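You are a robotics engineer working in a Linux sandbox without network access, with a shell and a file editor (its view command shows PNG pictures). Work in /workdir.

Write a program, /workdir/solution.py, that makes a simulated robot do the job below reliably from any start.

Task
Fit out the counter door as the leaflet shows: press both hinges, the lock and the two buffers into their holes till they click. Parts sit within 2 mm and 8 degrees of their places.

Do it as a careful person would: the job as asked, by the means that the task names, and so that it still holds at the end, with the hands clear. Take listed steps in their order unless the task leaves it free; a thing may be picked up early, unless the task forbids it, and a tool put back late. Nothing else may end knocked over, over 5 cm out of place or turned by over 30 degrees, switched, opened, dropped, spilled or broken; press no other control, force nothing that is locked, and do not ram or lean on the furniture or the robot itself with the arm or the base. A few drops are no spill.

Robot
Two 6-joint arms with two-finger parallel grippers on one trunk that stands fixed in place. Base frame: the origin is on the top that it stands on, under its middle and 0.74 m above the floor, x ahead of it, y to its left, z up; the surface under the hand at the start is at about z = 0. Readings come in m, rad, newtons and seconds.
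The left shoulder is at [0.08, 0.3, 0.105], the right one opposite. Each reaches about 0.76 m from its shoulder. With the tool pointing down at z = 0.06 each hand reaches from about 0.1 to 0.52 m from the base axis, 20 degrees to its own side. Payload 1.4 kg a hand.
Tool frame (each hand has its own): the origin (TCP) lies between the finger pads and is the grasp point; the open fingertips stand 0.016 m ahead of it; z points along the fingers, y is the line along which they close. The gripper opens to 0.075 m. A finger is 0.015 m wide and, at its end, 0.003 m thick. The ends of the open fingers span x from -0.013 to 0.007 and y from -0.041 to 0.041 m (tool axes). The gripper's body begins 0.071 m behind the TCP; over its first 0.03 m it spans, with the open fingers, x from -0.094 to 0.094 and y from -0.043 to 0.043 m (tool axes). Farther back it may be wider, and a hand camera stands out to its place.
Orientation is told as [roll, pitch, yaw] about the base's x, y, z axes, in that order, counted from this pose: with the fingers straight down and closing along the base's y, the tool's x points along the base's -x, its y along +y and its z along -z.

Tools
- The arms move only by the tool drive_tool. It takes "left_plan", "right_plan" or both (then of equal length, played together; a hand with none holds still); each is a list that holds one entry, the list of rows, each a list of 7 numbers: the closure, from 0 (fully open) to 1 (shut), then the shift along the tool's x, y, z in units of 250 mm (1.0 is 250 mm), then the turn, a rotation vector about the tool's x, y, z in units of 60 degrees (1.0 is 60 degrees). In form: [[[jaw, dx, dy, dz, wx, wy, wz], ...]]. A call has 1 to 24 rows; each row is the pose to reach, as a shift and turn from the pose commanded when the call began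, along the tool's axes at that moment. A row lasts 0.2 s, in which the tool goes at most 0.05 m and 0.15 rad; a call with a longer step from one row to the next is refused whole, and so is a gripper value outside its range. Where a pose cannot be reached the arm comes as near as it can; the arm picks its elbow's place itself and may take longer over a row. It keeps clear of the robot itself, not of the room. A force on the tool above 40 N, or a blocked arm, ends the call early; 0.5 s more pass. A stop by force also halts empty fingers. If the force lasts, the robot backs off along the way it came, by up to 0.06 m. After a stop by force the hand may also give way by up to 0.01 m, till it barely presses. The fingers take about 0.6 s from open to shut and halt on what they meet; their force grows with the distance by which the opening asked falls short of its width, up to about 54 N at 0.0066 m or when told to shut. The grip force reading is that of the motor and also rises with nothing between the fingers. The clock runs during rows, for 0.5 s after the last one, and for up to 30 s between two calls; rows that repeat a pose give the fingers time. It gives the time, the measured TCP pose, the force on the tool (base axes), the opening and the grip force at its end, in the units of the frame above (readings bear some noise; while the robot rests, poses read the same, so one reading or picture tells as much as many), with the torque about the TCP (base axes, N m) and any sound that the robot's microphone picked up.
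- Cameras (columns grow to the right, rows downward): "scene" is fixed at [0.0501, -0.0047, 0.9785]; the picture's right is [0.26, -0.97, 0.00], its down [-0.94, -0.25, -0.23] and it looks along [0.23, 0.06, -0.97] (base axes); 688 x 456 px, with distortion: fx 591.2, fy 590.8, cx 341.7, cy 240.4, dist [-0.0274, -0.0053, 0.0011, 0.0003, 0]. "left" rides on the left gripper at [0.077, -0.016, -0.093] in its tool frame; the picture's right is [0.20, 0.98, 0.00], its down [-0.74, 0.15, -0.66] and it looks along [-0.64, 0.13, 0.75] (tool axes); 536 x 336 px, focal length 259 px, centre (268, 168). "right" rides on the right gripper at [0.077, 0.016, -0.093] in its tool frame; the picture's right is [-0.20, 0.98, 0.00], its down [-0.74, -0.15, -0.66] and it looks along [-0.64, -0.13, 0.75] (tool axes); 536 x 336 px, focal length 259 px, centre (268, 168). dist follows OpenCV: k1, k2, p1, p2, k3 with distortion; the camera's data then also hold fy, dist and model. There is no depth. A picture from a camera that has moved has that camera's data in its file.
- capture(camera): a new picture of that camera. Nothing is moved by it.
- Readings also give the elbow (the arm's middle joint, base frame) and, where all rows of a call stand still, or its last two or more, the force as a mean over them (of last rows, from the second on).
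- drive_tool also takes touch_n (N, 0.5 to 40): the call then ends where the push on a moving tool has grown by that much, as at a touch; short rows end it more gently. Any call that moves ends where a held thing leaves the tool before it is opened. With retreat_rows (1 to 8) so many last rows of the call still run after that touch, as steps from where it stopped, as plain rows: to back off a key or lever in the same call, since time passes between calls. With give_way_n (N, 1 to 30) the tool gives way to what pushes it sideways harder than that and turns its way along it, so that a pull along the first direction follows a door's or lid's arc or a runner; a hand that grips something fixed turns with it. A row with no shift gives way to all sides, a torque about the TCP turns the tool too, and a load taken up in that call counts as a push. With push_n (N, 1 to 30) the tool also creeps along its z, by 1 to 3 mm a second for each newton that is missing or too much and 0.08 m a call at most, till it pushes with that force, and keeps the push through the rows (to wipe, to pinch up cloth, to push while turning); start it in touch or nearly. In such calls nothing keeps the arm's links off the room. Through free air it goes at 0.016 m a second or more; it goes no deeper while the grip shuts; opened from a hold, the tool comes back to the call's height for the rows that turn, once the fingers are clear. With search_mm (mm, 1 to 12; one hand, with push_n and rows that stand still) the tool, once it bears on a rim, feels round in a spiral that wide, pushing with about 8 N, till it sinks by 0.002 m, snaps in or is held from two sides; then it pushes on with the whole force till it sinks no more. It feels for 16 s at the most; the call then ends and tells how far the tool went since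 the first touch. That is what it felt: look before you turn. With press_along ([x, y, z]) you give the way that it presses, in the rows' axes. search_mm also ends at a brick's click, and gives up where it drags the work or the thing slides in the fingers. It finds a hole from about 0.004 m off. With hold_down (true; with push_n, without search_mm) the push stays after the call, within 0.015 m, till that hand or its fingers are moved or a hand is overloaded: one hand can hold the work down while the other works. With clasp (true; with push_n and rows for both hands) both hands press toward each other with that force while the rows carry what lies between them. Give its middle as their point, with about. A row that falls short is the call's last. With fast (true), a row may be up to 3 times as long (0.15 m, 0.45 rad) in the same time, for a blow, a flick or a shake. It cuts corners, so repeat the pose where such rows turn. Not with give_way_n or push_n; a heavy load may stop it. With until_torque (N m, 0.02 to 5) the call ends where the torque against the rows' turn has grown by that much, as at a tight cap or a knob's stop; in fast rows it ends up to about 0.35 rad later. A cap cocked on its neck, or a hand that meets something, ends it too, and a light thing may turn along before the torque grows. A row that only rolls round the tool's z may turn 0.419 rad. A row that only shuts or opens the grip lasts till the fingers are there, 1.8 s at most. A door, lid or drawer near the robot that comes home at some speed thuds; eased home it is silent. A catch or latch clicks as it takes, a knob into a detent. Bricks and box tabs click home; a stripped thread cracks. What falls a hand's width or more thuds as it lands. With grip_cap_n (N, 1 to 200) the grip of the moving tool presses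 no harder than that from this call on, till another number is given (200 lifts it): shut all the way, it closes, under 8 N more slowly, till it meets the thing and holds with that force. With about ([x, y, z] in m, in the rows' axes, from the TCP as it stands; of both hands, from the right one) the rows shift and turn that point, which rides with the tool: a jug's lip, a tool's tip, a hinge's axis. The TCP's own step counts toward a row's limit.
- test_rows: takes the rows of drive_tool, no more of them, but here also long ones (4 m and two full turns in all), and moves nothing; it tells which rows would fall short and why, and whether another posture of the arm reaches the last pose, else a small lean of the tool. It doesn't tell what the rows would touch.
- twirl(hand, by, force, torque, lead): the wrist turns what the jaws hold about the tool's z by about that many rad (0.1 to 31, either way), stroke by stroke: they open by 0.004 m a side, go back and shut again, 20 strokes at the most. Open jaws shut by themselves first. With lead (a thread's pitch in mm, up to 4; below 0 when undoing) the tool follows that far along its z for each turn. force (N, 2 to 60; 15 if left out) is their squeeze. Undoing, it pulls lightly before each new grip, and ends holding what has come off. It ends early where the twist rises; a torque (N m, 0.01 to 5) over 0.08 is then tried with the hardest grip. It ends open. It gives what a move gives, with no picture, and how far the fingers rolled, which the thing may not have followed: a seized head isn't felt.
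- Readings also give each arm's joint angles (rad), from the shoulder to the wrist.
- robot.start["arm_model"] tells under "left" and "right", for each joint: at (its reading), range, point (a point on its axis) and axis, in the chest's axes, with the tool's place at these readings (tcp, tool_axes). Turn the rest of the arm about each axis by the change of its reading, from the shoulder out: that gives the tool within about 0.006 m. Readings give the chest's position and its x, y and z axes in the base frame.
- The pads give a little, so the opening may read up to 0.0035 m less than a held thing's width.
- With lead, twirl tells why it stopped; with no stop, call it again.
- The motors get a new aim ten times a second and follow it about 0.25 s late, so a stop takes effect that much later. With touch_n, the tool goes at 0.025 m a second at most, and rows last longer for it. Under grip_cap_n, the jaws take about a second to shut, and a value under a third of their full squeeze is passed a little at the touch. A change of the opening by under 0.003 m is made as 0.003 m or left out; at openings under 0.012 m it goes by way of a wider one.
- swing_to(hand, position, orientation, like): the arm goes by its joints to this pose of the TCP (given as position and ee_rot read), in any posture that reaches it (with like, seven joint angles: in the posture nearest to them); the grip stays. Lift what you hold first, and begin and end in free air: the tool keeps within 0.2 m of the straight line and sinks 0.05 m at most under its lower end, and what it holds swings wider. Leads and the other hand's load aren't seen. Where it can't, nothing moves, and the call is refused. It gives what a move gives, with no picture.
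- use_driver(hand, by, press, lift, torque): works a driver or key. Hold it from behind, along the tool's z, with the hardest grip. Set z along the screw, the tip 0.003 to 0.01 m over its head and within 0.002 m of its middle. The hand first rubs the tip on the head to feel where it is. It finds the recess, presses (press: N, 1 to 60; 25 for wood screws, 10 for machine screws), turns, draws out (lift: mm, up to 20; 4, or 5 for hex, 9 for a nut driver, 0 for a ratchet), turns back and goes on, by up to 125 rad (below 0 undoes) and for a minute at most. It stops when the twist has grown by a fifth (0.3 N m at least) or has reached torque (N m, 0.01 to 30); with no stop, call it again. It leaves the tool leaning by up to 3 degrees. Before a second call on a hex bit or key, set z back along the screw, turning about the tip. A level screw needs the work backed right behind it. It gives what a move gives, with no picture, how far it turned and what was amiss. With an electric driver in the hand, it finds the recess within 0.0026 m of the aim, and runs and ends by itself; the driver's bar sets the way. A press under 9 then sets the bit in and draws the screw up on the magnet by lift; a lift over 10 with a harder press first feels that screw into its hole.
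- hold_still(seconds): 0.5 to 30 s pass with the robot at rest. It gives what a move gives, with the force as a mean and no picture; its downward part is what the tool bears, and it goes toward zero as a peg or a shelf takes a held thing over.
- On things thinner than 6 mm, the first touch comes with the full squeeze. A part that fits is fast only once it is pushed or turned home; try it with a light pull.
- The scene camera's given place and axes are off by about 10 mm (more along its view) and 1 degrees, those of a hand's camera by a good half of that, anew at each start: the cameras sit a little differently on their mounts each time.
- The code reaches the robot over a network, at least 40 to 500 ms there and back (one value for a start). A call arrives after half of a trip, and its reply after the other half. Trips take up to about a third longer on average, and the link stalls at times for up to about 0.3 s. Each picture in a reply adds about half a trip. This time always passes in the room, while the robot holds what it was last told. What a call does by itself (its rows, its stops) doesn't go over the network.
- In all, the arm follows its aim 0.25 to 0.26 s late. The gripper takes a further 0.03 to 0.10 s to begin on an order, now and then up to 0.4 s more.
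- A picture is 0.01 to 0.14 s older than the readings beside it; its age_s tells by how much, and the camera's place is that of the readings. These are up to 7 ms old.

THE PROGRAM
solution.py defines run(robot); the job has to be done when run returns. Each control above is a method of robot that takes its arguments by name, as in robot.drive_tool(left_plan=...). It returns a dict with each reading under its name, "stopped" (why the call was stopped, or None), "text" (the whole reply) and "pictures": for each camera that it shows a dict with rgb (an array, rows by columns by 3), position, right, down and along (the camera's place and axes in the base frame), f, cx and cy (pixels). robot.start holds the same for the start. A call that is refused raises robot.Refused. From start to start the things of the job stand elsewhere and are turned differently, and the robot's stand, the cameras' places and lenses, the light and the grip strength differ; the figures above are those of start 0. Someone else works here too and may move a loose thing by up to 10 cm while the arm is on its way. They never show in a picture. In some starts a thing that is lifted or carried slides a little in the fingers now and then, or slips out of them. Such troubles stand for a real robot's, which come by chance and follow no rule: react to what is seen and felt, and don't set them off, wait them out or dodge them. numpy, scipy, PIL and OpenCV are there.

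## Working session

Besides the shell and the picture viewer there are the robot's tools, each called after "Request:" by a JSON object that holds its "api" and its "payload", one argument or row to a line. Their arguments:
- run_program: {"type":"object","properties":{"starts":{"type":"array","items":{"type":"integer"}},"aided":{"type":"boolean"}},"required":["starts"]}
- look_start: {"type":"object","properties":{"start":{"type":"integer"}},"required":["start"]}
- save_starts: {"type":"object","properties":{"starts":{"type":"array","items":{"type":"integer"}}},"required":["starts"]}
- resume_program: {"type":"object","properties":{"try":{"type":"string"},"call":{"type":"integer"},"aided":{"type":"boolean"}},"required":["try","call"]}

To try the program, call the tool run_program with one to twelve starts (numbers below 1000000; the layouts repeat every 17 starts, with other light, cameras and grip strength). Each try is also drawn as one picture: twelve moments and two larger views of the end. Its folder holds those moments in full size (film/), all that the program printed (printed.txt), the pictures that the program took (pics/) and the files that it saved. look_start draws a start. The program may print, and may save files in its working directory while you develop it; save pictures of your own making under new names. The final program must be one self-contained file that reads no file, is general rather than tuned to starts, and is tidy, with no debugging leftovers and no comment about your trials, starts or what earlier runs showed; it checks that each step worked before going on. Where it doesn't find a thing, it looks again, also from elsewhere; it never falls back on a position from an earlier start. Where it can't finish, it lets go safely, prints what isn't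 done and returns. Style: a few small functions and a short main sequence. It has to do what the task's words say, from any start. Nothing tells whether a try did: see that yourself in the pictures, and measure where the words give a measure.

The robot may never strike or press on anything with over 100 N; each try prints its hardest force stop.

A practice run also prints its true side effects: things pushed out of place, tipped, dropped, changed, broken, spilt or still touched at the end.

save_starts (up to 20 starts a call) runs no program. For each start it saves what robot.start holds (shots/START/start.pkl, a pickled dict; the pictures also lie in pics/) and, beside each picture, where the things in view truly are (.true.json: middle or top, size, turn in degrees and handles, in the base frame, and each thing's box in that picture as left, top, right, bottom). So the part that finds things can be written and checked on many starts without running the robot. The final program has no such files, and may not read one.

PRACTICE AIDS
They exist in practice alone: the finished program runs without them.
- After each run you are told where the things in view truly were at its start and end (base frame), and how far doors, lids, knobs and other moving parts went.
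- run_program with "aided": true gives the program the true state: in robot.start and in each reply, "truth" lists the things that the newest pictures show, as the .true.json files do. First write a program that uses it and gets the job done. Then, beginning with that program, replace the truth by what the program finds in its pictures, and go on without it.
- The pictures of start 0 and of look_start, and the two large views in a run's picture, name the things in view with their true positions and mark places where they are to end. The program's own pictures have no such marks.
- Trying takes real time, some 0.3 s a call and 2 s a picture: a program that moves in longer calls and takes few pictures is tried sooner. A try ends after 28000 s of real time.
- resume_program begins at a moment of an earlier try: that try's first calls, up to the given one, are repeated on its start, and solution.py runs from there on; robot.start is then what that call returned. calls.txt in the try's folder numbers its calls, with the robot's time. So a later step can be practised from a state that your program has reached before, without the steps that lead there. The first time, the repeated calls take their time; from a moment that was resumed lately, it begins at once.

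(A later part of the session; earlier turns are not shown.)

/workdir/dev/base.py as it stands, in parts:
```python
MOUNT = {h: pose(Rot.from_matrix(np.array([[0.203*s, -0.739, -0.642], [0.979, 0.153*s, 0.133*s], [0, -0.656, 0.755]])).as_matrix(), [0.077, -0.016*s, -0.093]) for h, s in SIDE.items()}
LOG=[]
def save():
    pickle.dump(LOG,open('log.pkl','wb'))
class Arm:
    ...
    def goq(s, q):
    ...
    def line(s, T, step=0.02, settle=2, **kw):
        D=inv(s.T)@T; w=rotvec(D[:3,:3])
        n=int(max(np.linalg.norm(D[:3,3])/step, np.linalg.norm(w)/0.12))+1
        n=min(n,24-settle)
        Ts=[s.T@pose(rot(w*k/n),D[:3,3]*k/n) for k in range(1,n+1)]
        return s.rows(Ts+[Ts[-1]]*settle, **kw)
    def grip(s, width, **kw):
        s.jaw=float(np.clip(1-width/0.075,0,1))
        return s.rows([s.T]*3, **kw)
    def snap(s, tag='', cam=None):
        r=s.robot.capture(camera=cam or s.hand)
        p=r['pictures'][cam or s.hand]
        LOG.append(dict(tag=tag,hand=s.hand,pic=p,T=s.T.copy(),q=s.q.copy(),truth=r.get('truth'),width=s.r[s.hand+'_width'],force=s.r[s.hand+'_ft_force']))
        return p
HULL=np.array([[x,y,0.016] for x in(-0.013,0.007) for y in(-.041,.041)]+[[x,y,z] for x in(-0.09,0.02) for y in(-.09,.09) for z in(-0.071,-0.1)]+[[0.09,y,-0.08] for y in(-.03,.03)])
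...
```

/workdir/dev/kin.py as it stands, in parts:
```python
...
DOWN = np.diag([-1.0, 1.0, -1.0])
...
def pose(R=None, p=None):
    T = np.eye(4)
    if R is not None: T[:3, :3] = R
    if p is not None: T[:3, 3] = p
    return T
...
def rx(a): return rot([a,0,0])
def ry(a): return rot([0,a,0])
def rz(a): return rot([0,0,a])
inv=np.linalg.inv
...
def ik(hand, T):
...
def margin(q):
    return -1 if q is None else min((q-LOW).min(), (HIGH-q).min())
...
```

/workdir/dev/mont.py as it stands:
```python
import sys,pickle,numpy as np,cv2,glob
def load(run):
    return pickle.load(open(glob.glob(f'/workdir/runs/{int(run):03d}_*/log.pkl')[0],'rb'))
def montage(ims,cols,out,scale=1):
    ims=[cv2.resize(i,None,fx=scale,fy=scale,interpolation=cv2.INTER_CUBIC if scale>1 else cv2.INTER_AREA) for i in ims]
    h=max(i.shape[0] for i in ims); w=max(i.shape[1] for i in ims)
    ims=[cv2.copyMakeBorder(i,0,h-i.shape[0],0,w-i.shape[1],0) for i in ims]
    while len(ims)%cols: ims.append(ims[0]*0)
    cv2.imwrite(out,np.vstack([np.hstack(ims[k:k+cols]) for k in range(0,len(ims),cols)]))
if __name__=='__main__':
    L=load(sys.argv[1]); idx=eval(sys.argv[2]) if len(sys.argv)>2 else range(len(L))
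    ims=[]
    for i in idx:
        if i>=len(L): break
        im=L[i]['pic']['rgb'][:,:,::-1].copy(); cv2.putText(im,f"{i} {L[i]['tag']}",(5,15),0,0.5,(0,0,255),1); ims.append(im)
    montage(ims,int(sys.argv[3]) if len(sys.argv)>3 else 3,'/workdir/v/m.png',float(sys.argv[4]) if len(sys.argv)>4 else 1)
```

```bash
cd /workdir; grep -E "^J|after" runs/006*/printed.txt | cut -c1-120; cd dev; python3 -c "
from mont import *
L=load(6); print([(i,l['tag']) for i,l in enumerate(L)])"
```

```text
after swing [-0.18  0.68  0.02 -0.53 -0.26  2.34]
J 0 1 [-0.48  0.65  0.03 -0.43 -0.27  0.79] -14.73 [0.39, -0.52, -0.21] [-0.01, 0.0, -0.06]
J 0 1 [-0.43  0.65  0.03 -0.43 -0.27  0.79] -14.32 [1.13, -0.81, -0.13] [0.04, -0.04, -0.05]
J 0 1 [-0.43  0.65  0.03 -0.43 -0.27  0.79] -13.98 [-0.27, -0.54, -0.35] [0.0, -0.07, -0.02]
J 0 1 [-0.33  0.65  0.03 -0.43 -0.27  0.79] -13.52 [0.54, -0.71, -0.09] [0.01, -0.06, -0.02]
J 0 1 [-0.45  0.65  0.03 -0.43 -0.27  0.67] -13.29 [0.27, -0.64, -0.35] [0.03, -0.02, -0.06]
J 0 -1 [-0.1   0.65  0.03 -0.43 -0.27  0.67] -13.29 [0.96, -0.37, -0.12] [0.01, 0.0, -0.05]
J 0 -1 [ 0.14  0.65  0.03 -0.43 -0.27  0.79] -13.41 [-0.14, 0.0, -0.89] [-0.03, 0.01, -0.04]
J 0 -1 [ 0.32  0.65  0.03 -0.43 -0.22  0.67] -13.58 [0.61, -0.25, -0.18] [0.07, -0.01, -0.04]
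J 0 -1 [ 0.67  0.65  0.03 -0.43 -0.22  0.79] -13.58 [0.99, 0.11, -0.09] [-0.03, 0.01, -0.03]
J 0 -1 [ 0.67  0.65  0.03 -0.43 -0.22  0.67] -13.92 [1.03, 0.51, -0.28] [0.0, -0.02, -0.02]
J 0 -1 [ 0.62  0.65  0.03 -0.43 -0.22  0.67] -14.32 [0.96, -0.03, -0.11] [-0.01, 0.02, -0.08]
J 0 -1 [ 0.69  0.54  0.03 -0.43 -0.22  0.67] -14.61 [1.24, 0.41, -0.4] [0.0, -0.03, 0.01]
J 0 -1 [ 0.46  0.65 -0.08 -0.26 -0.27  0.67] -15.18 [0.85, 0.02, -0.31] [0.0, -0.04, -0.03]
J 0 1 [ 0.17  0.54 -0.08 -0.26 -0.22  0.67] -15.13 [0.53, -0.04, -0.52] [0.04, -0.04, -0.02]
J 0 1 [ 0.05  0.54  0.03 -0.26 -0.22  0.67] -14.9 [1.37, -0.28, -0.38] [0.02, -0.04, -0.06]
J 0 1 [-0.19  0.54  0.03 -0.26 -0.22  0.67] -14.78 [0.88, -0.23, -0.28] [0.02, -0.02, -0.04]
J 1 1 [-0.19  0.19  0.03 -0.26 -0.27  0.67] 28.71 [-0.1, -0.2, -0.13] [0.01, 0.0, -0.02]
J 1 1 [-0.19 -0.05  0.03 -0.26 -0.22  0.67] 28.82 [-0.54, 0.16, -0.3] [0.03, -0.04, -0.06]
J 1 1 [-0.19 -0.4   0.03 -0.38 -0.22  0.67] 28.82 [0.28, -0.68, 0.27] [-0.01, -0.07, -0.02]
J 1 1 [-0.19 -0.75  0.03 -0.38 -0.27  0.67] 28.82 [-1.34, 0.42, -0.51] [-0.01, -0.02, -0.06]
J 1 1 [-0.19 -1.04  0.03 -0.26 -0.22  0.67] 28.88 [-2.42, -0.04, -0.33] [-0.01, -0.01, -0.07]
J 1 -1 [-0.19 -0.69 -0.08 -0.15 -0.27  0.62] 28.88 [-2.25, 0.73, -0.6] [0.03, -0.03, -0.05]
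J 1 -1 [-0.19 -0.4  -0.08 -0.26 -0.22  0.62] 28.82 [-0.22, 0.02, 0.11] [-0.01, 0.05, -0.04]
J 1 -1 [-0.19 -0.05 -0.08 -0.15 -0.22  0.62] 28.82 [-1.17, -0.07, -0.73] [-0.01, -0.04, -0.03]
J 1 -1 [-0.19  0.3  -0.08 -0.26 -0.27  0.62] 28.82 [-0.18, 0.22, 0.06] [-0.01, -0.03, -0.01]
J 1 -1 [-0.19  0.65 -0.08 -0.26 -0.22  0.62] 28.82 [1.08, -0.27, -0.03] [-0.03, 0.01, -0.03]
J 1 -1 [-0.19  1.   -0.08 -0.26 -0.22  0.62] 28.82 [1.46, -0.46, 0.3] [0.01, -0.01, -0.04]
J 1 -1 [-0.19  1.35 -0.08 -0.15 -0.22  0.62] 28.82 [1.05, -0.05, -0.36] [-0.02, -0.02, -0.04]
J 1 -1 [-0.19  1.59 -0.08 -0.26 -0.22  0.5 ] 28.71 [1.54, -0.53, -0.41] [-0.02, -0.03, 0.01]
J 1 1 [-0.19  1.24 -0.08 -0.15 -0.22  0.62] 28.71 [1.65, -0.49, -0.03] [0.0, -0.03, -0.03]
J 1 1 [-0.13  0.89 -0.08 -0.26 -0.22  0.62] 28.71 [0.86, -0.19, 0.07] [0.03, 0.0, -0.02]
J 1 1 [-0.13  0.54 -0.08 -0.26 -0.22  0.62] 28.71 [0.49, -0.41, -0.24] [0.03, -0.01, -0.01]
J 2 1 [-0.19  0.54 -0.43 -0.15 -0.27  0.62] 75.0 [1.22, -0.41, 0.06] [-0.03, 0.0, 0.01]
J 2 1 [-0.13  0.54 -0.78 -0.26 -0.22  0.62] 75.0 [1.3, -0.77, 0.02] [0.03, 0.0, 0.01]
J 2 1 [-0.13  0.54 -0.56 -0.26 -0.22  0.62] 75.57 [2.05, -0.56, 0.64] [0.06, 0.01, -0.03]
J 2 1 [-0.13  0.54 -0.79 -0.26 -0.22  0.62] 75.69 [2.31, -0.21, 1.2] [0.04, 0.0, 0.0]
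J 2 1 [-0.13  0.54 -0.74 -0.26 -0.22  0.62] 76.09 [2.15, -0.83, 0.96] [0.05, 0.01, -0.04]
J 2 -1 [-0.13  0.54 -0.39 -0.15 -0.22  0.62] 76.09 [0.92, -0.36, -0.09] [0.03, -0.02, 0.0]
J 2 -1 [-0.13  0.54 -0.04 -0.15 -0.22  0.62] 76.09 [0.63, -0.49, -0.43] [-0.01, 0.02, -0.02]
J 2 -1 [-0.13  0.54  0.31 -0.15 -0.22  0.62] 76.09 [-0.07, -0.27, -0.3] [0.05, 0.0, -0.04]
J 2 -1 [-0.13  0.54  0.54 -0.15 -0.22  0.5 ] 75.97 [-1.83, 0.44, -1.2] [-0.01, -0.01, -0.01]
J 2 -1 [-0.13  0.54  0.89 -0.15 -0.22  0.5 ] 75.97 [-1.26, 0.63, -1.13] [0.03, -0.01, -0.06]
J 2 -1 [-0.13  0.54  1.19 -0.26 -0.22  0.5 ] 75.92 [-1.13, 0.53, -1.42] [0.01, 0.02, -0.02]
J 2 -1 [-0.13  0.54  1.02 -0.15 -0.22  0.5 ] 75.4 [-2.22, 0.38, -1.64] [-0.03, 0.0, -0.01]
J 2 -1 [-0.13  0.54  1.08 -0.26 -0.22  0.5 ] 75.11 [-1.77, 0.31, -1.17] [0.01, -0.01, -0.04]
J 2 1 [-0.13  0.54  0.62 -0.15 -0.22  0.5 ] 75.0 [-1.36, 0.46, -1.37] [0.01, -0.05, -0.08]
J 2 1 [-0.13  0.54  0.27 -0.15 -0.22  0.5 ] 75.0 [-0.59, 0.25, -0.74] [0.02, -0.04, -0.02]
J 2 1 [-0.13  0.54 -0.08 -0.26 -0.22  0.5 ] 75.0 [1.07, 0.0, 0.11] [0.02, -0.04, -0.01]
J 3 1 [-0.13  0.42 -0.08 -0.83 -0.22  0.5 ] 76.72 [0.79, -0.65, -0.06] [0.0, -0.03, 0.01]
J 3 1 [-0.19  0.42 -0.08 -0.77 -0.22  0.5 ] 77.58 [0.48, -0.12, 0.06] [0.02, -0.06, -0.02]
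J 3 1 [-0.19  0.42 -0.08 -0.54 -0.22  0.5 ] 78.61 [0.35, 0.1, -0.34] [0.01, -0.06, -0.04]
J 3 1 [-0.19  0.54 -0.08 -0.37 -0.22  0.5 ] 79.58 [-0.5, 0.55, -0.31] [-0.04, -0.04, -0.05]
J 3 1 [-0.13  0.42 -0.08 -1.17 -0.22  0.5 ] 79.58 [1.63, -0.48, 0.4] [0.02, -0.02, -0.02]
J 3 -1 [-0.19  0.42 -0.08 -0.37 -0.22  0.5 ] 79.58 [0.94, -0.48, -0.03] [-0.01, 0.0, -0.03]
J 3 -1 [-0.13  0.42 -0.08  0.37 -0.22  0.5 ] 79.53 [0.48, -0.13, -0.2] [0.02, 0.0, 0.01]
J 3 -1 [-0.01  0.42 -0.08  1.06 -0.22  0.5 ] 79.41 [0.06, -0.24, 0.25] [-0.03, 0.04, -0.01]
J 3 -1 [-0.13  0.42 -0.08  1.06 -0.22  0.5 ] 78.61 [-0.01, 0.02, -0.14] [-0.01, 0.04, -0.04]
J 3 -1 [-0.13  0.42 -0.08  0.94 -0.22  0.5 ] 77.69 [0.23, -0.11, 0.01] [0.01, 0.04, -0.03]
J 3 -1 [-0.13  0.42 -0.08  0.65 -0.22  0.5 ] 76.6 [0.79, -0.36, 0.0] [0.03, 0.01, -0.02]
J 3 -1 [-0.13  0.42 -0.08  0.54 -0.22  0.5 ] 75.69 [2.11, -0.57, 0.89] [-0.01, 0.02, 0.01]
J 3 -1 [-0.13  0.42 -0.08  0.48 -0.22  0.5 ] 74.83 [1.61, -0.63, 0.69] [-0.02, 0.03, -0.06]
J 3 1 [-0.01  0.42 -0.08 -0.27 -0.22  0.5 ] 74.89 [1.94, -0.88, 0.31] [0.02, 0.02, 0.0]
J 3 1 [-0.01  0.42  0.03 -0.95 -0.22  0.5 ] 75.0 [2.09, -0.43, 0.68] [0.0, -0.03, -0.05]
J 3 1 [-0.13  0.42  0.03 -0.66 -0.22  0.5 ] 76.09 [1.71, -0.55, 0.49] [0.0, -0.01, 0.0]
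J 4 1 [-0.13  0.42  0.03 -0.66 -0.9   0.5 ] -0.1 [1.35, -0.29, 0.15] [0.03, -0.04, 0.0]
J 4 1 [-0.01  0.42  0.03 -0.43 -0.61  0.5 ] 0.99 [-0.14, -0.08, -0.52] [0.0, -0.04, -0.01]
J 4 1 [-0.13  0.31  0.03 -0.43 -1.13  0.5 ] 1.27 [0.87, -0.51, 0.25] [0.05, -0.04, -0.01]
J 4 1 [-0.13  0.31  0.03 -0.43 -0.9   0.5 ] 2.3 [0.72, -0.24, 0.32] [0.03, -0.04, -0.03]
J 4 1 [-0.01  0.31  0.03 -0.43 -0.72  0.5 ] 3.28 [0.79, -0.18, -0.26] [0.01, -0.02, -0.03]
J 4 -1 [-0.01  0.31  0.03 -0.43  0.08  0.5 ] 3.28 [0.88, -0.05, -0.01] [0.0, -0.01, -0.03]
J 4 -1 [-0.19  0.31  0.03 -0.43  0.42  0.5 ] 2.82 [0.3, -0.11, -0.14] [-0.09, -0.01, -0.03]
J 4 -1 [-0.13  0.31  0.03 -0.43  0.82  0.5 ] 2.42 [0.5, -0.11, 0.06] [-0.01, 0.0, -0.03]
J 4 -1 [-0.13  0.31  0.03 -0.38  0.7   0.5 ] 1.5 [0.28, -0.28, -0.19] [-0.08, 0.01, -0.01]
J 4 -1 [-0.01  0.31  0.03 -0.38  0.81  0.5 ] 0.81 [0.32, -0.29, -0.19] [-0.06, -0.06, -0.03]
J 4 -1 [-0.13  0.31  0.03 -0.38  0.81  0.5 ] 0.01 [0.32, 0.1, -0.41] [-0.04, -0.05, -0.04]
J 4 -1 [-0.13  0.31  0.03 -0.38  0.69  0.5 ] -0.91 [-0.88, 0.17, -0.6] [-0.04, -0.03, -0.05]
J 4 -1 [-0.13  0.31  0.03 -0.38  0.81  0.39] -1.59 [0.14, -0.13, -0.28] [-0.04, -0.05, -0.02]
J 4 1 [-0.13  0.31  0.03 -0.38  0.12  0.39] -1.48 [0.04, -0.14, -0.13] [0.01, -0.06, -0.01]
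J 4 1 [-0.01  0.31 -0.08 -0.26 -0.62  0.5 ] -1.42 [-0.73, 0.06, -0.21] [0.01, -0.07, 0.01]
J 4 1 [-0.13  0.31 -0.08 -0.38 -0.79  0.39] -0.79 [0.17, -0.18, -0.02] [0.02, 0.0, -0.02]
J 5 1 [-0.13  0.31 -0.08 -0.26 -0.79 -0.3 ] -14.09 [-0.53, -0.27, -0.69] [0.02, -0.04, 0.02]
J 5 1 [-0.13  0.31 -0.08 -0.38 -0.79 -0.98] -13.98 [-0.71, -0.06, -0.28] [0.02, -0.07, 0.05]
J 5 1 [-0.13  0.31 -0.08 -0.38 -0.79 -1.21] -13.41 [-0.25, -0.2, -0.33] [0.0, -0.03, 0.04]
J 5 1 [-0.13  0.31 -0.08 -0.38 -0.79 -0.98] -12.38 [-0.23, -0.35, -0.3] [-0.01, -0.06, 0.03]
J 5 1 [-0.13  0.31 -0.08 -0.38 -0.79 -1.21] -11.8 [-0.08, -0.41, -0.45] [0.01, -0.02, 0.07]
J 5 -1 [-0.13  0.31 -0.08 -0.38 -0.79 -0.41] -11.8 [-0.41, -0.15, -0.05] [0.01, 0.0, 0.02]
J 5 -1 [-0.01  0.31 -0.08 -0.38 -0.79  0.28] -11.92 [-0.14, 0.3, -0.35] [0.05, -0.03, 0.02]
J 5 -1 [-0.13  0.31 -0.08 -0.26 -0.79  1.02] -11.97 [-0.69, 0.06, -0.86] [-0.01, -0.03, -0.12]
J 5 -1 [-0.13  0.31 -0.08 -0.38 -0.79  0.91] -12.89 [0.08, 0.24, -0.33] [0.02, -0.04, -0.02]
J 5 -1 [-0.13  0.31 -0.08 -0.38 -0.79  0.79] -13.81 [0.19, -0.2, -0.04] [0.04, -0.04, -0.08]
J 5 -1 [-0.13  0.31 -0.08 -0.38 -0.79  0.9 ] -14.5 [0.24, -0.21, -0.18] [0.03, -0.01, -0.06]
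J 5 -1 [-0.01  0.31 -0.08 -0.26 -0.79  0.9 ] -15.3 [-0.58, 0.32, -0.25] [0.03, -0.04, -0.08]
J 5 -1 [-0.13  0.31 -0.08 -0.38 -0.79  0.78] -16.21 [-0.1, 0.21, -0.18] [0.05, -0.03, -0.05]
J 5 1 [-0.13  0.31 -0.08 -0.38 -0.79  0.1 ] -16.1 [0.7, -0.29, -0.14] [0.02, -0.05, 0.0]
J 5 1 [-0.13  0.31 -0.08 -0.38 -0.79 -0.59] -15.99 [0.62, -0.19, 0.26] [0.0, -0.03, 0.03]
J 5 1 [-0.13  0.31 -0.08 -0.26 -0.68 -0.82] -15.41 [-0.06, -0.36, -0.04] [0.01, -0.03, 0.04]
[(0, ' hinge 50 0'), (1, ' hinge 50 90'), (2, ' hinge 50 -90'), (3, ' hinge 20 0'), (4, ' hinge 25 60'), (5, ' hinge 25 -60'), (6, ' hinge 55 150'), (7, 'buffer 90 0'), (8, 'buffer 50 0'), (9, 'buffer 50 90'), (10, 'buffer 50 -90'), (11, 'buffer 55 150'), (12, 'buffer 55 -150'), (13, ' hinge 50 0'), (14, ' hinge 50 90'), (15, ' hinge 50 -90'), (16, ' hinge 20 0'), (17, ' hinge 25 60'), (18, ' hinge 25 -60'), (19, ' hinge 55 -150')]
```

```bash
cd /workdir/dev && python3 -c "
from mont import *
L=load(6)
ims=[]
for i in [0,1,2,3,4,5,6,13,14,15,16,17]:
    im=L[i]['pic']['rgb'][:260,150:390,::-1].copy(); ims.append(im)
montage(ims,4,'../v/m.png',1.8)
ims=[]
for i in range(7,13):
    im=L[i]['pic']['rgb'][:260,100:440,::-1].copy(); ims.append(im)
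montage(ims,3,'../v/m2.png',1.7)
"
```

```text
(no output)
```

View /workdir/v/m.png

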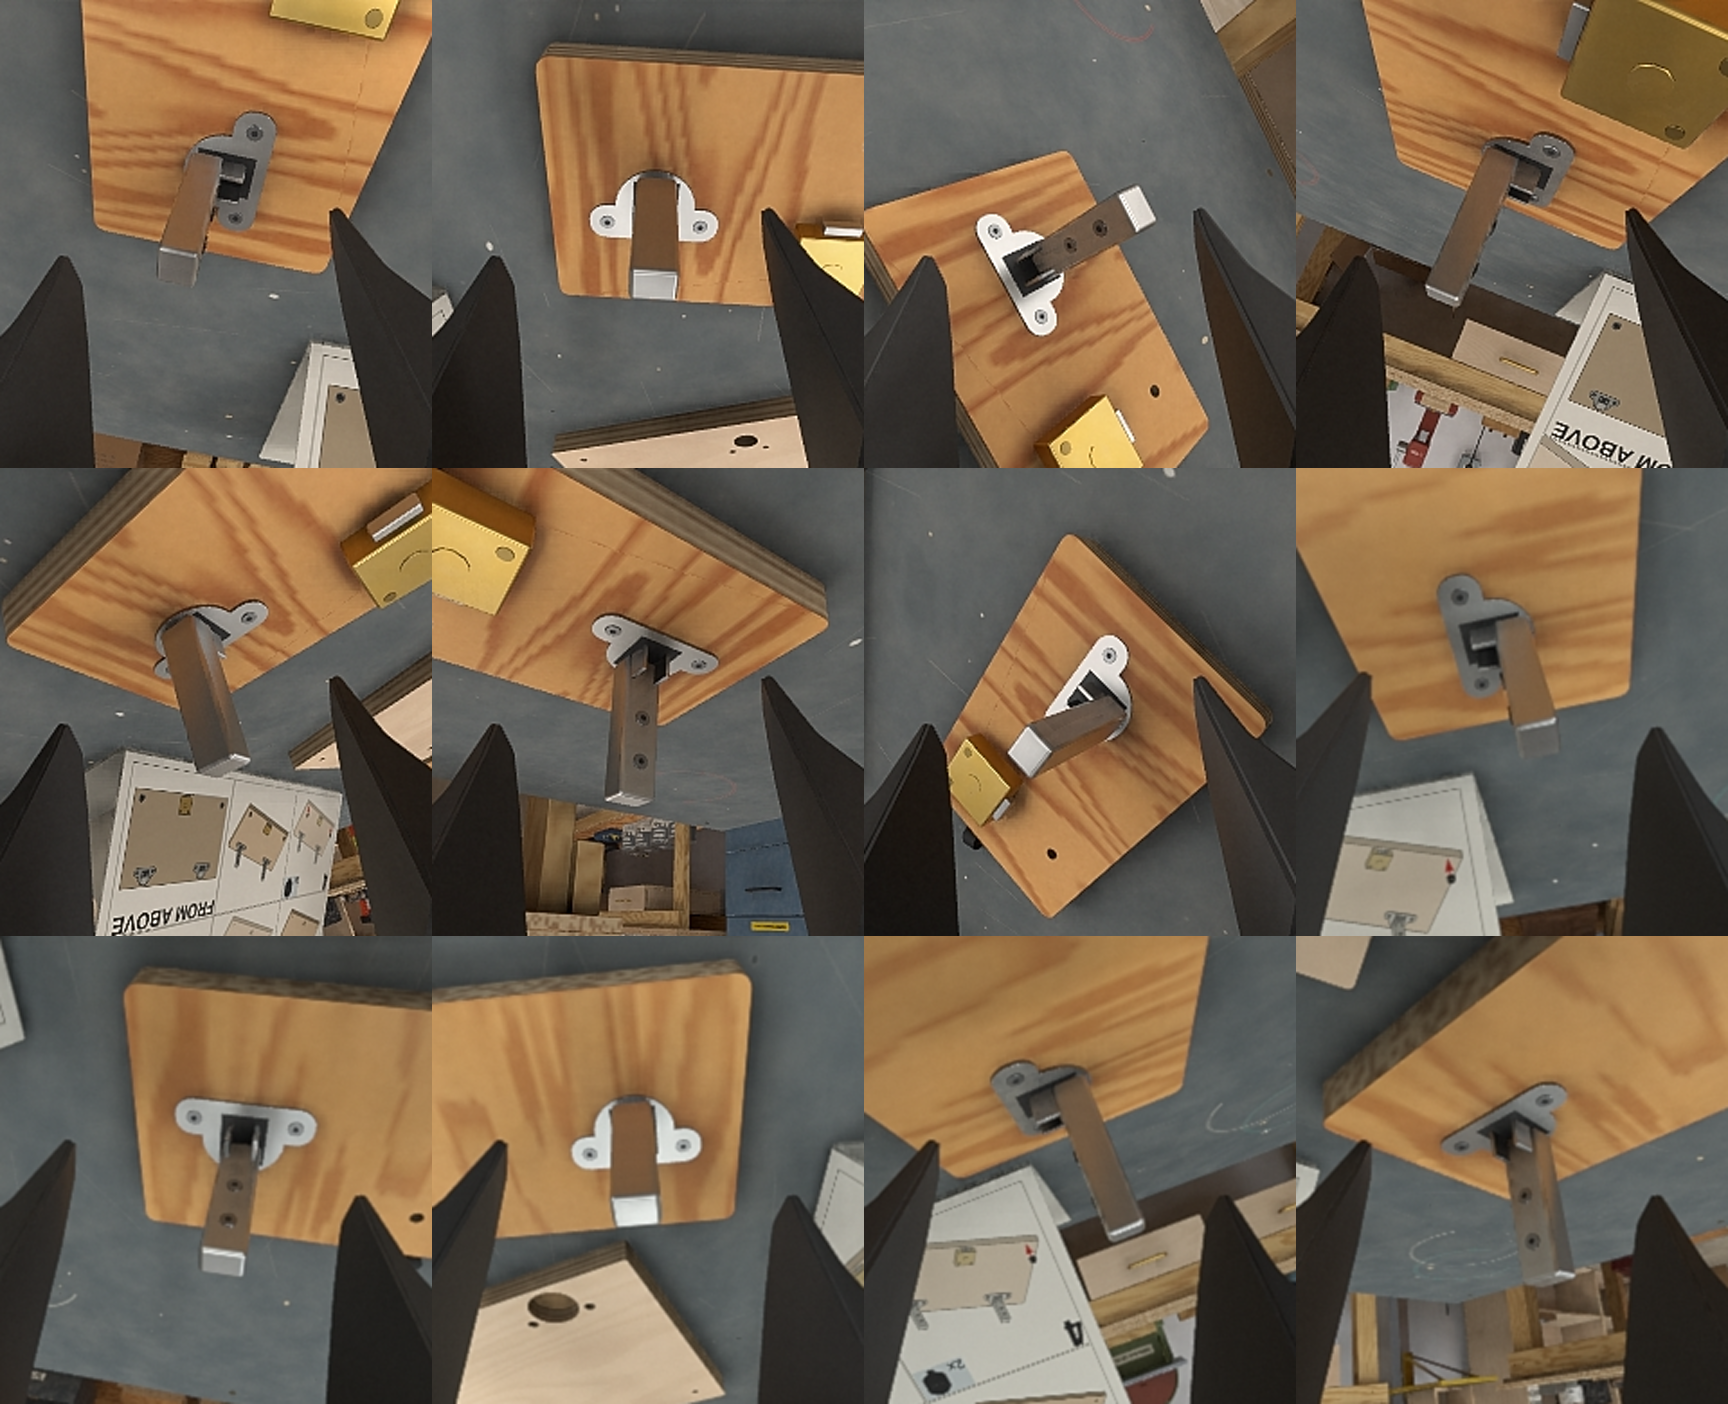

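View /workdir/v/m2.png

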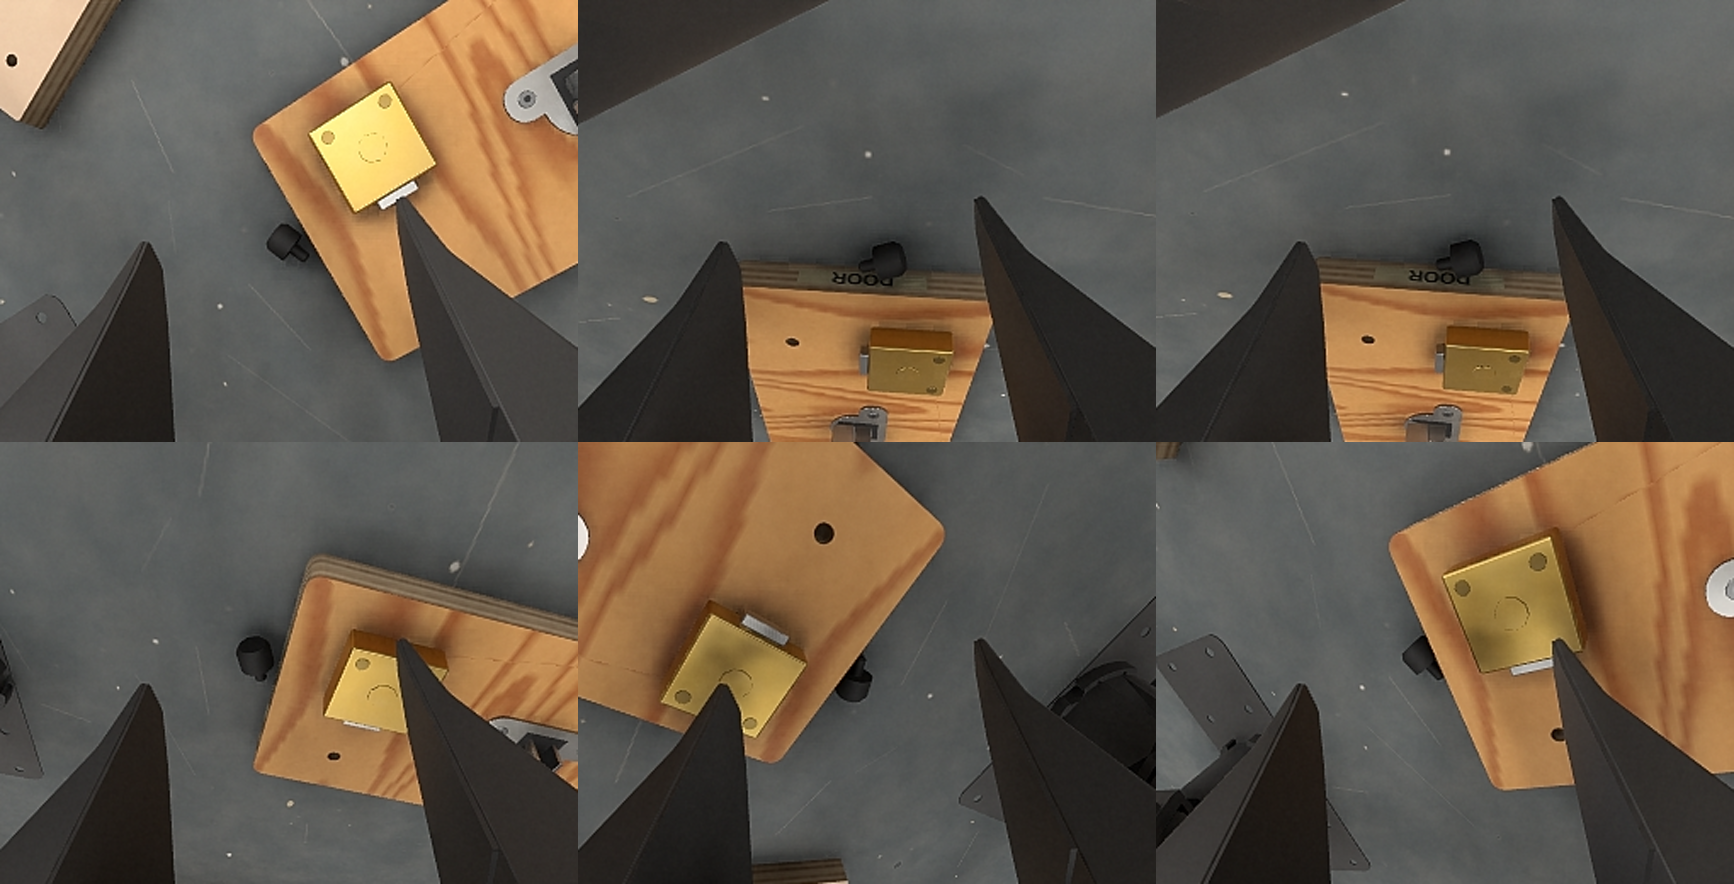

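```bash
cd /workdir/dev && cat > e3.py <<'E'
def tool(p,yaw=0,pitch=0,roll=0): return pose(rz(yaw)@ry(pitch)@rx(roll)@DOWN,p)
def reach(A,T,n=2):
    A.goq(ik(A.hand,T))
    for _ in range(n): A.line(T)
def show(R,L,tag,off):
    up=np.array([0.5,0.1,1.4,1.2,0,0]); R.goq(up)
    P=np.array([0.30,0.0,0.22])
    # right hand points to the left; the left camera looks at what it holds
    for k,(Rr,views) in enumerate(((rx(np.radians(80))@DOWN,[(-60,0)]),)):
      for roll in (-90,0,90):
        T=pose(rz(-0.5)@Rr@rz(np.radians(roll)+0.5),P); q=ik('right',T)
        if margin(q)<0.02: print('no',roll,q); continue
        R.goq(q)
        c=R.T[:3,3]+R.T[:3,2]*off
        for az,el in ((-100,10),(-45,10),(0,10),(-45,55)):
            best=(-9,None); az_,el_=np.radians([az,el])
            a=np.array([np.cos(az_)*np.cos(el_),np.sin(az_)*np.cos(el_),-np.sin(el_)]); u=np.array([-np.sin(az_),np.cos(az_),0]); B=np.array([u,np.cross(a,u),a]).T
            for r_ in np.radians(np.arange(0,360,10)):
                T=pose(B@rz(r_)@rx(-0.2),c-0.2*a)@inv(MOUNT['left']); q=ik('left',T); m=margin(q)
                P_=HULL@T[:3,:3].T+T[:3,3]
                if m<0.05 or P_[:,2].min()<0.1 or np.hypot(P_[:,0],P_[:,1]).min()<0.11 or P_[:,0].max()>0.5: continue
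                sc=min(m,.2)-0.1*abs(q-L.q).max()
                if sc>best[0]: best=(sc,q)
            if best[1] is None: print('no view',az,el); continue
            L.goq(best[1]); L.snap(f'{tag} {roll} {az} {el}'); LOG[-1]['other']=R.T.copy()
    R.goq(up)
def run(robot):
    L,R=Arm(robot,'left'),Arm(robot,'right')
    L.goq(np.array([0,-0.2,1.6,1.2,0,0]))
    R.grip(0.04)
    for tag,p,off in (('hinge',[0.36,-0.262,0.072],0.045),('lock',[0.272,-0.232,0.034],0.015)):
        yaw=0 if tag=='hinge' else np.pi/2
        R.grip(0.05 if tag=='hinge' else 0.07)
        reach(R,tool([p[0],p[1],0.125],yaw),1); reach(R,tool(p,yaw)); R.snap(tag+' pre')
        r=R.grip(0); print(r['right_width'],r['right_finger_force'],R.T[:3,3]); R.snap(tag+' held')
        T0=R.T.copy()
        r=R.line(pose(p=[0,0,0.05])@R.T,step=0.008); print(r['text']); R.snap(tag+' up'); print([t for t in LOG[-1]['truth'] if tag in t['name']])
        show(R,L,tag,off)
        q=ik('right',tool([0.42,-0.42,0.11],0)); R.goq(q)
        R.line(tool([0.42+0.05*(tag=='lock'),-0.42+0.08*(tag=='lock'),p[2]-0.003],0),step=0.008); R.snap(tag+' down')
        R.grip(0.07); R.line(pose(p=[0,0,0.06])@R.T); R.snap(tag+' left')
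    save()
E
cat kin.py base.py e3.py > ../solution.py
```

```text
(no output)
```

Request:
{"api": "run_program", "payload": {
  "starts": [0],
  "aided": true
}}

```text
start 0: the program ran to its end; ended at 139 s after 75 calls; force stops 0; side effects: none; picture: runs/007_start0/film.png
truly, at the start (base frame, m): counter door blank middle [0.247, 0.026, 0.009], turned 22.0 degrees; concealed hinge middle [0.366, 0.27, 0.046], turned 2.0 degrees; concealed hinge middle [0.36, -0.255, 0.046], turned -180.0 degrees; brass cupboard lock middle [0.272, -0.232, 0.016], turned 0.0 degrees; door buffer middle [0.266, 0.342, 0.008], turned -149.0 degrees; door buffer middle [0.219, -0.247, 0.008], turned 112.0 degrees; hinge parts board middle [0.326, 0.268, 0.009], turned -88.0 degrees; lock parts board middle [0.32, -0.255, 0.009], turned -90.0 degrees; counter door leaflet middle [0.572, 0.037, 0.133], turned -88.0 degrees
truly, at the end (base frame, m): counter door blank middle [0.247, 0.026, 0.009], turned 22.0 degrees; concealed hinge middle [0.366, 0.27, 0.046], turned 2.0 degrees; concealed hinge middle [0.416, -0.41, 0.04], turned -178.0 degrees; brass cupboard lock middle [0.313, -0.206, 0.032], turned -8.0 degrees; door buffer middle [0.266, 0.342, 0.008], turned -149.0 degrees; door buffer middle [0.219, -0.247, 0.008], turned 112.0 degrees; lock parts board middle [0.321, -0.256, 0.009], turned -90.0 degrees; hinge parts board middle [0.326, 0.268, 0.009], turned -88.0 degrees; counter door leaflet middle [0.572, 0.037, 0.133], turned -88.0 degrees; routing template middle [0.43, -0.76, 0.169], turned 90.0 degrees
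1
left_joint angles: [0.002, -0.204, 0.0, 1.59, 1.222, 1.564, 0.012]
left_elbow: [0.0259, 0.3001, 0.364]
right_position: [0.3583, -0.2614, 0.1119]
right_ee_rot: [0.002, 0.013, -0.005]
right_ft_force: [-2.4, -0.6, -1.7]
right_mean force: [-1.9, -0.81, -2.54]
right_moment: [-0.02, -0.07, 0.0]
right_width: 0.0143
right_finger_force: 53.9
right_joint angles: [0.11, 0.288, 0.0, 1.55, 1.316, 1.569, 0.115]
right_elbow: [0.1539, -0.29, 0.358]
right joints allow a turn about the tool's z of: [1.92, -2.269]
chest position: [-0.0, -0.0, 0.105]
chest axes: [[1.0, 0.0, 0.0], [0.0, 1.0, 0.0], [0.0, 0.0, 1.0]]
[{'name': 'concealed hinge', 'centre': [0.366, 0.27, 0.046], 'size': [0.062, 0.037, 0.08], 'yaw': 2.0, 'tilt': 1, 'foot_top_z': [0.006, 0.086]}, {'name': 'concealed hinge', 'centre': [0.358, -0.255, 0.084], 'size': [0.062, 0.037, 0.08], 'yaw': -178.0, 'tilt': 2, 'foot_top_z': [0.043, 0.125]}, {'name': 'hinge parts board', 'centre': [0.326, 0.268, 0.009], 'size': [0.125, 0.18, 0.018], 'yaw': -88.0, 'tilt': 0, 'foot_top_z': [0.0, 0.018]}]
no 90 [ 0.85468766 -0.38068971  2.71553592 -0.58544735 -0.21277462 -2.67969641]
0.0391 54.1 [ 0.2724 -0.2324  0.0339]
clock: 85.7
left_position: [0.2956, 0.0938, 0.2879]
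left_ee_rot: [-0.785, 0.331, 0.441]
left_ft_force: [-0.7, -0.3, -0.5]
left_mean force: [-0.89, -0.12, -0.75]
left_moment: [0.05, -0.07, 0.01]
left_width: 0.075
left_finger_force: 0.1
left_joint angles: [0.25, -0.075, 0.0, 1.543, 1.286, 0.806, 0.986]
left_elbow: [0.0601, 0.3, 0.3677]
right_position: [0.2664, -0.2361, 0.069]
right_ee_rot: [0.037, 0.021, 1.574]
right_ft_force: [-0.1, -0.8, -3.0]
right_mean force: [-0.4, 0.11, -2.69]
right_moment: [0.03, -0.02, 0.02]
right_width: 0.0391
right_finger_force: 53.8
right_joint angles: [0.485, -0.084, 0.0, 2.135, 1.131, 1.573, -1.089]
right_elbow: [0.0581, -0.3011, 0.3681]
right joints allow a turn about the tool's z of: [3.491, -0.873]
chest position: [-0.0, -0.0, 0.105]
chest axes: [[1.0, 0.0, 0.0], [0.0, 1.0, 0.0], [0.0, 0.0, 1.0]]
[{'name': 'brass cupboard lock', 'centre': [0.269, -0.235, 0.051], 'size': [0.04, 0.044, 0.03], 'yaw': 2.0, 'tilt': 2, 'foot_top_z': [0.035, 0.066]}, {'name': 'lock parts board', 'centre': [0.321, -0.256, 0.009], 'size': [0.125, 0.18, 0.018], 'yaw': -90.0, 'tilt': 0, 'foot_top_z': [0.0, 0.018]}]
STOP stopped in row 7 (right hand): the held thing left the tool; the commanded pose is now the measured one
no view 0 10
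no 90 [ 0.85468766 -0.38068971  2.71553592 -0.58544735 -0.21277462 -2.67969641]
```

```bash
cd /workdir; cd dev; python3 -c "
from mont import *
L=load(7); print([(i,l['tag']) for i,l in enumerate(L)])
ims=[]
for i,l in enumerate(L):
    im=l['pic']['rgb'][:250,130:410,::-1].copy(); cv2.putText(im,str(i),(3,12),0,.5,(0,0,255)); ims.append(im)
n=len(ims)//2
montage(ims[:n],5,'../v/m.png',1.35);montage(ims[n:],5,'../v/m2.png',1.35)
"
```

```text
[(0, 'hinge pre'), (1, 'hinge held'), (2, 'hinge up'), (3, 'hinge -90 -100 10'), (4, 'hinge -90 -45 10'), (5, 'hinge -90 0 10'), (6, 'hinge -90 -45 55'), (7, 'hinge 0 -100 10'), (8, 'hinge 0 -45 10'), (9, 'hinge 0 0 10'), (10, 'hinge 0 -45 55'), (11, 'hinge down'), (12, 'hinge left'), (13, 'lock pre'), (14, 'lock held'), (15, 'lock up'), (16, 'lock -90 -100 10'), (17, 'lock -90 -45 10'), (18, 'lock -90 0 10'), (19, 'lock -90 -45 55'), (20, 'lock 0 -100 10'), (21, 'lock 0 -45 10'), (22, 'lock 0 -45 55'), (23, 'lock down'), (24, 'lock left')]
```

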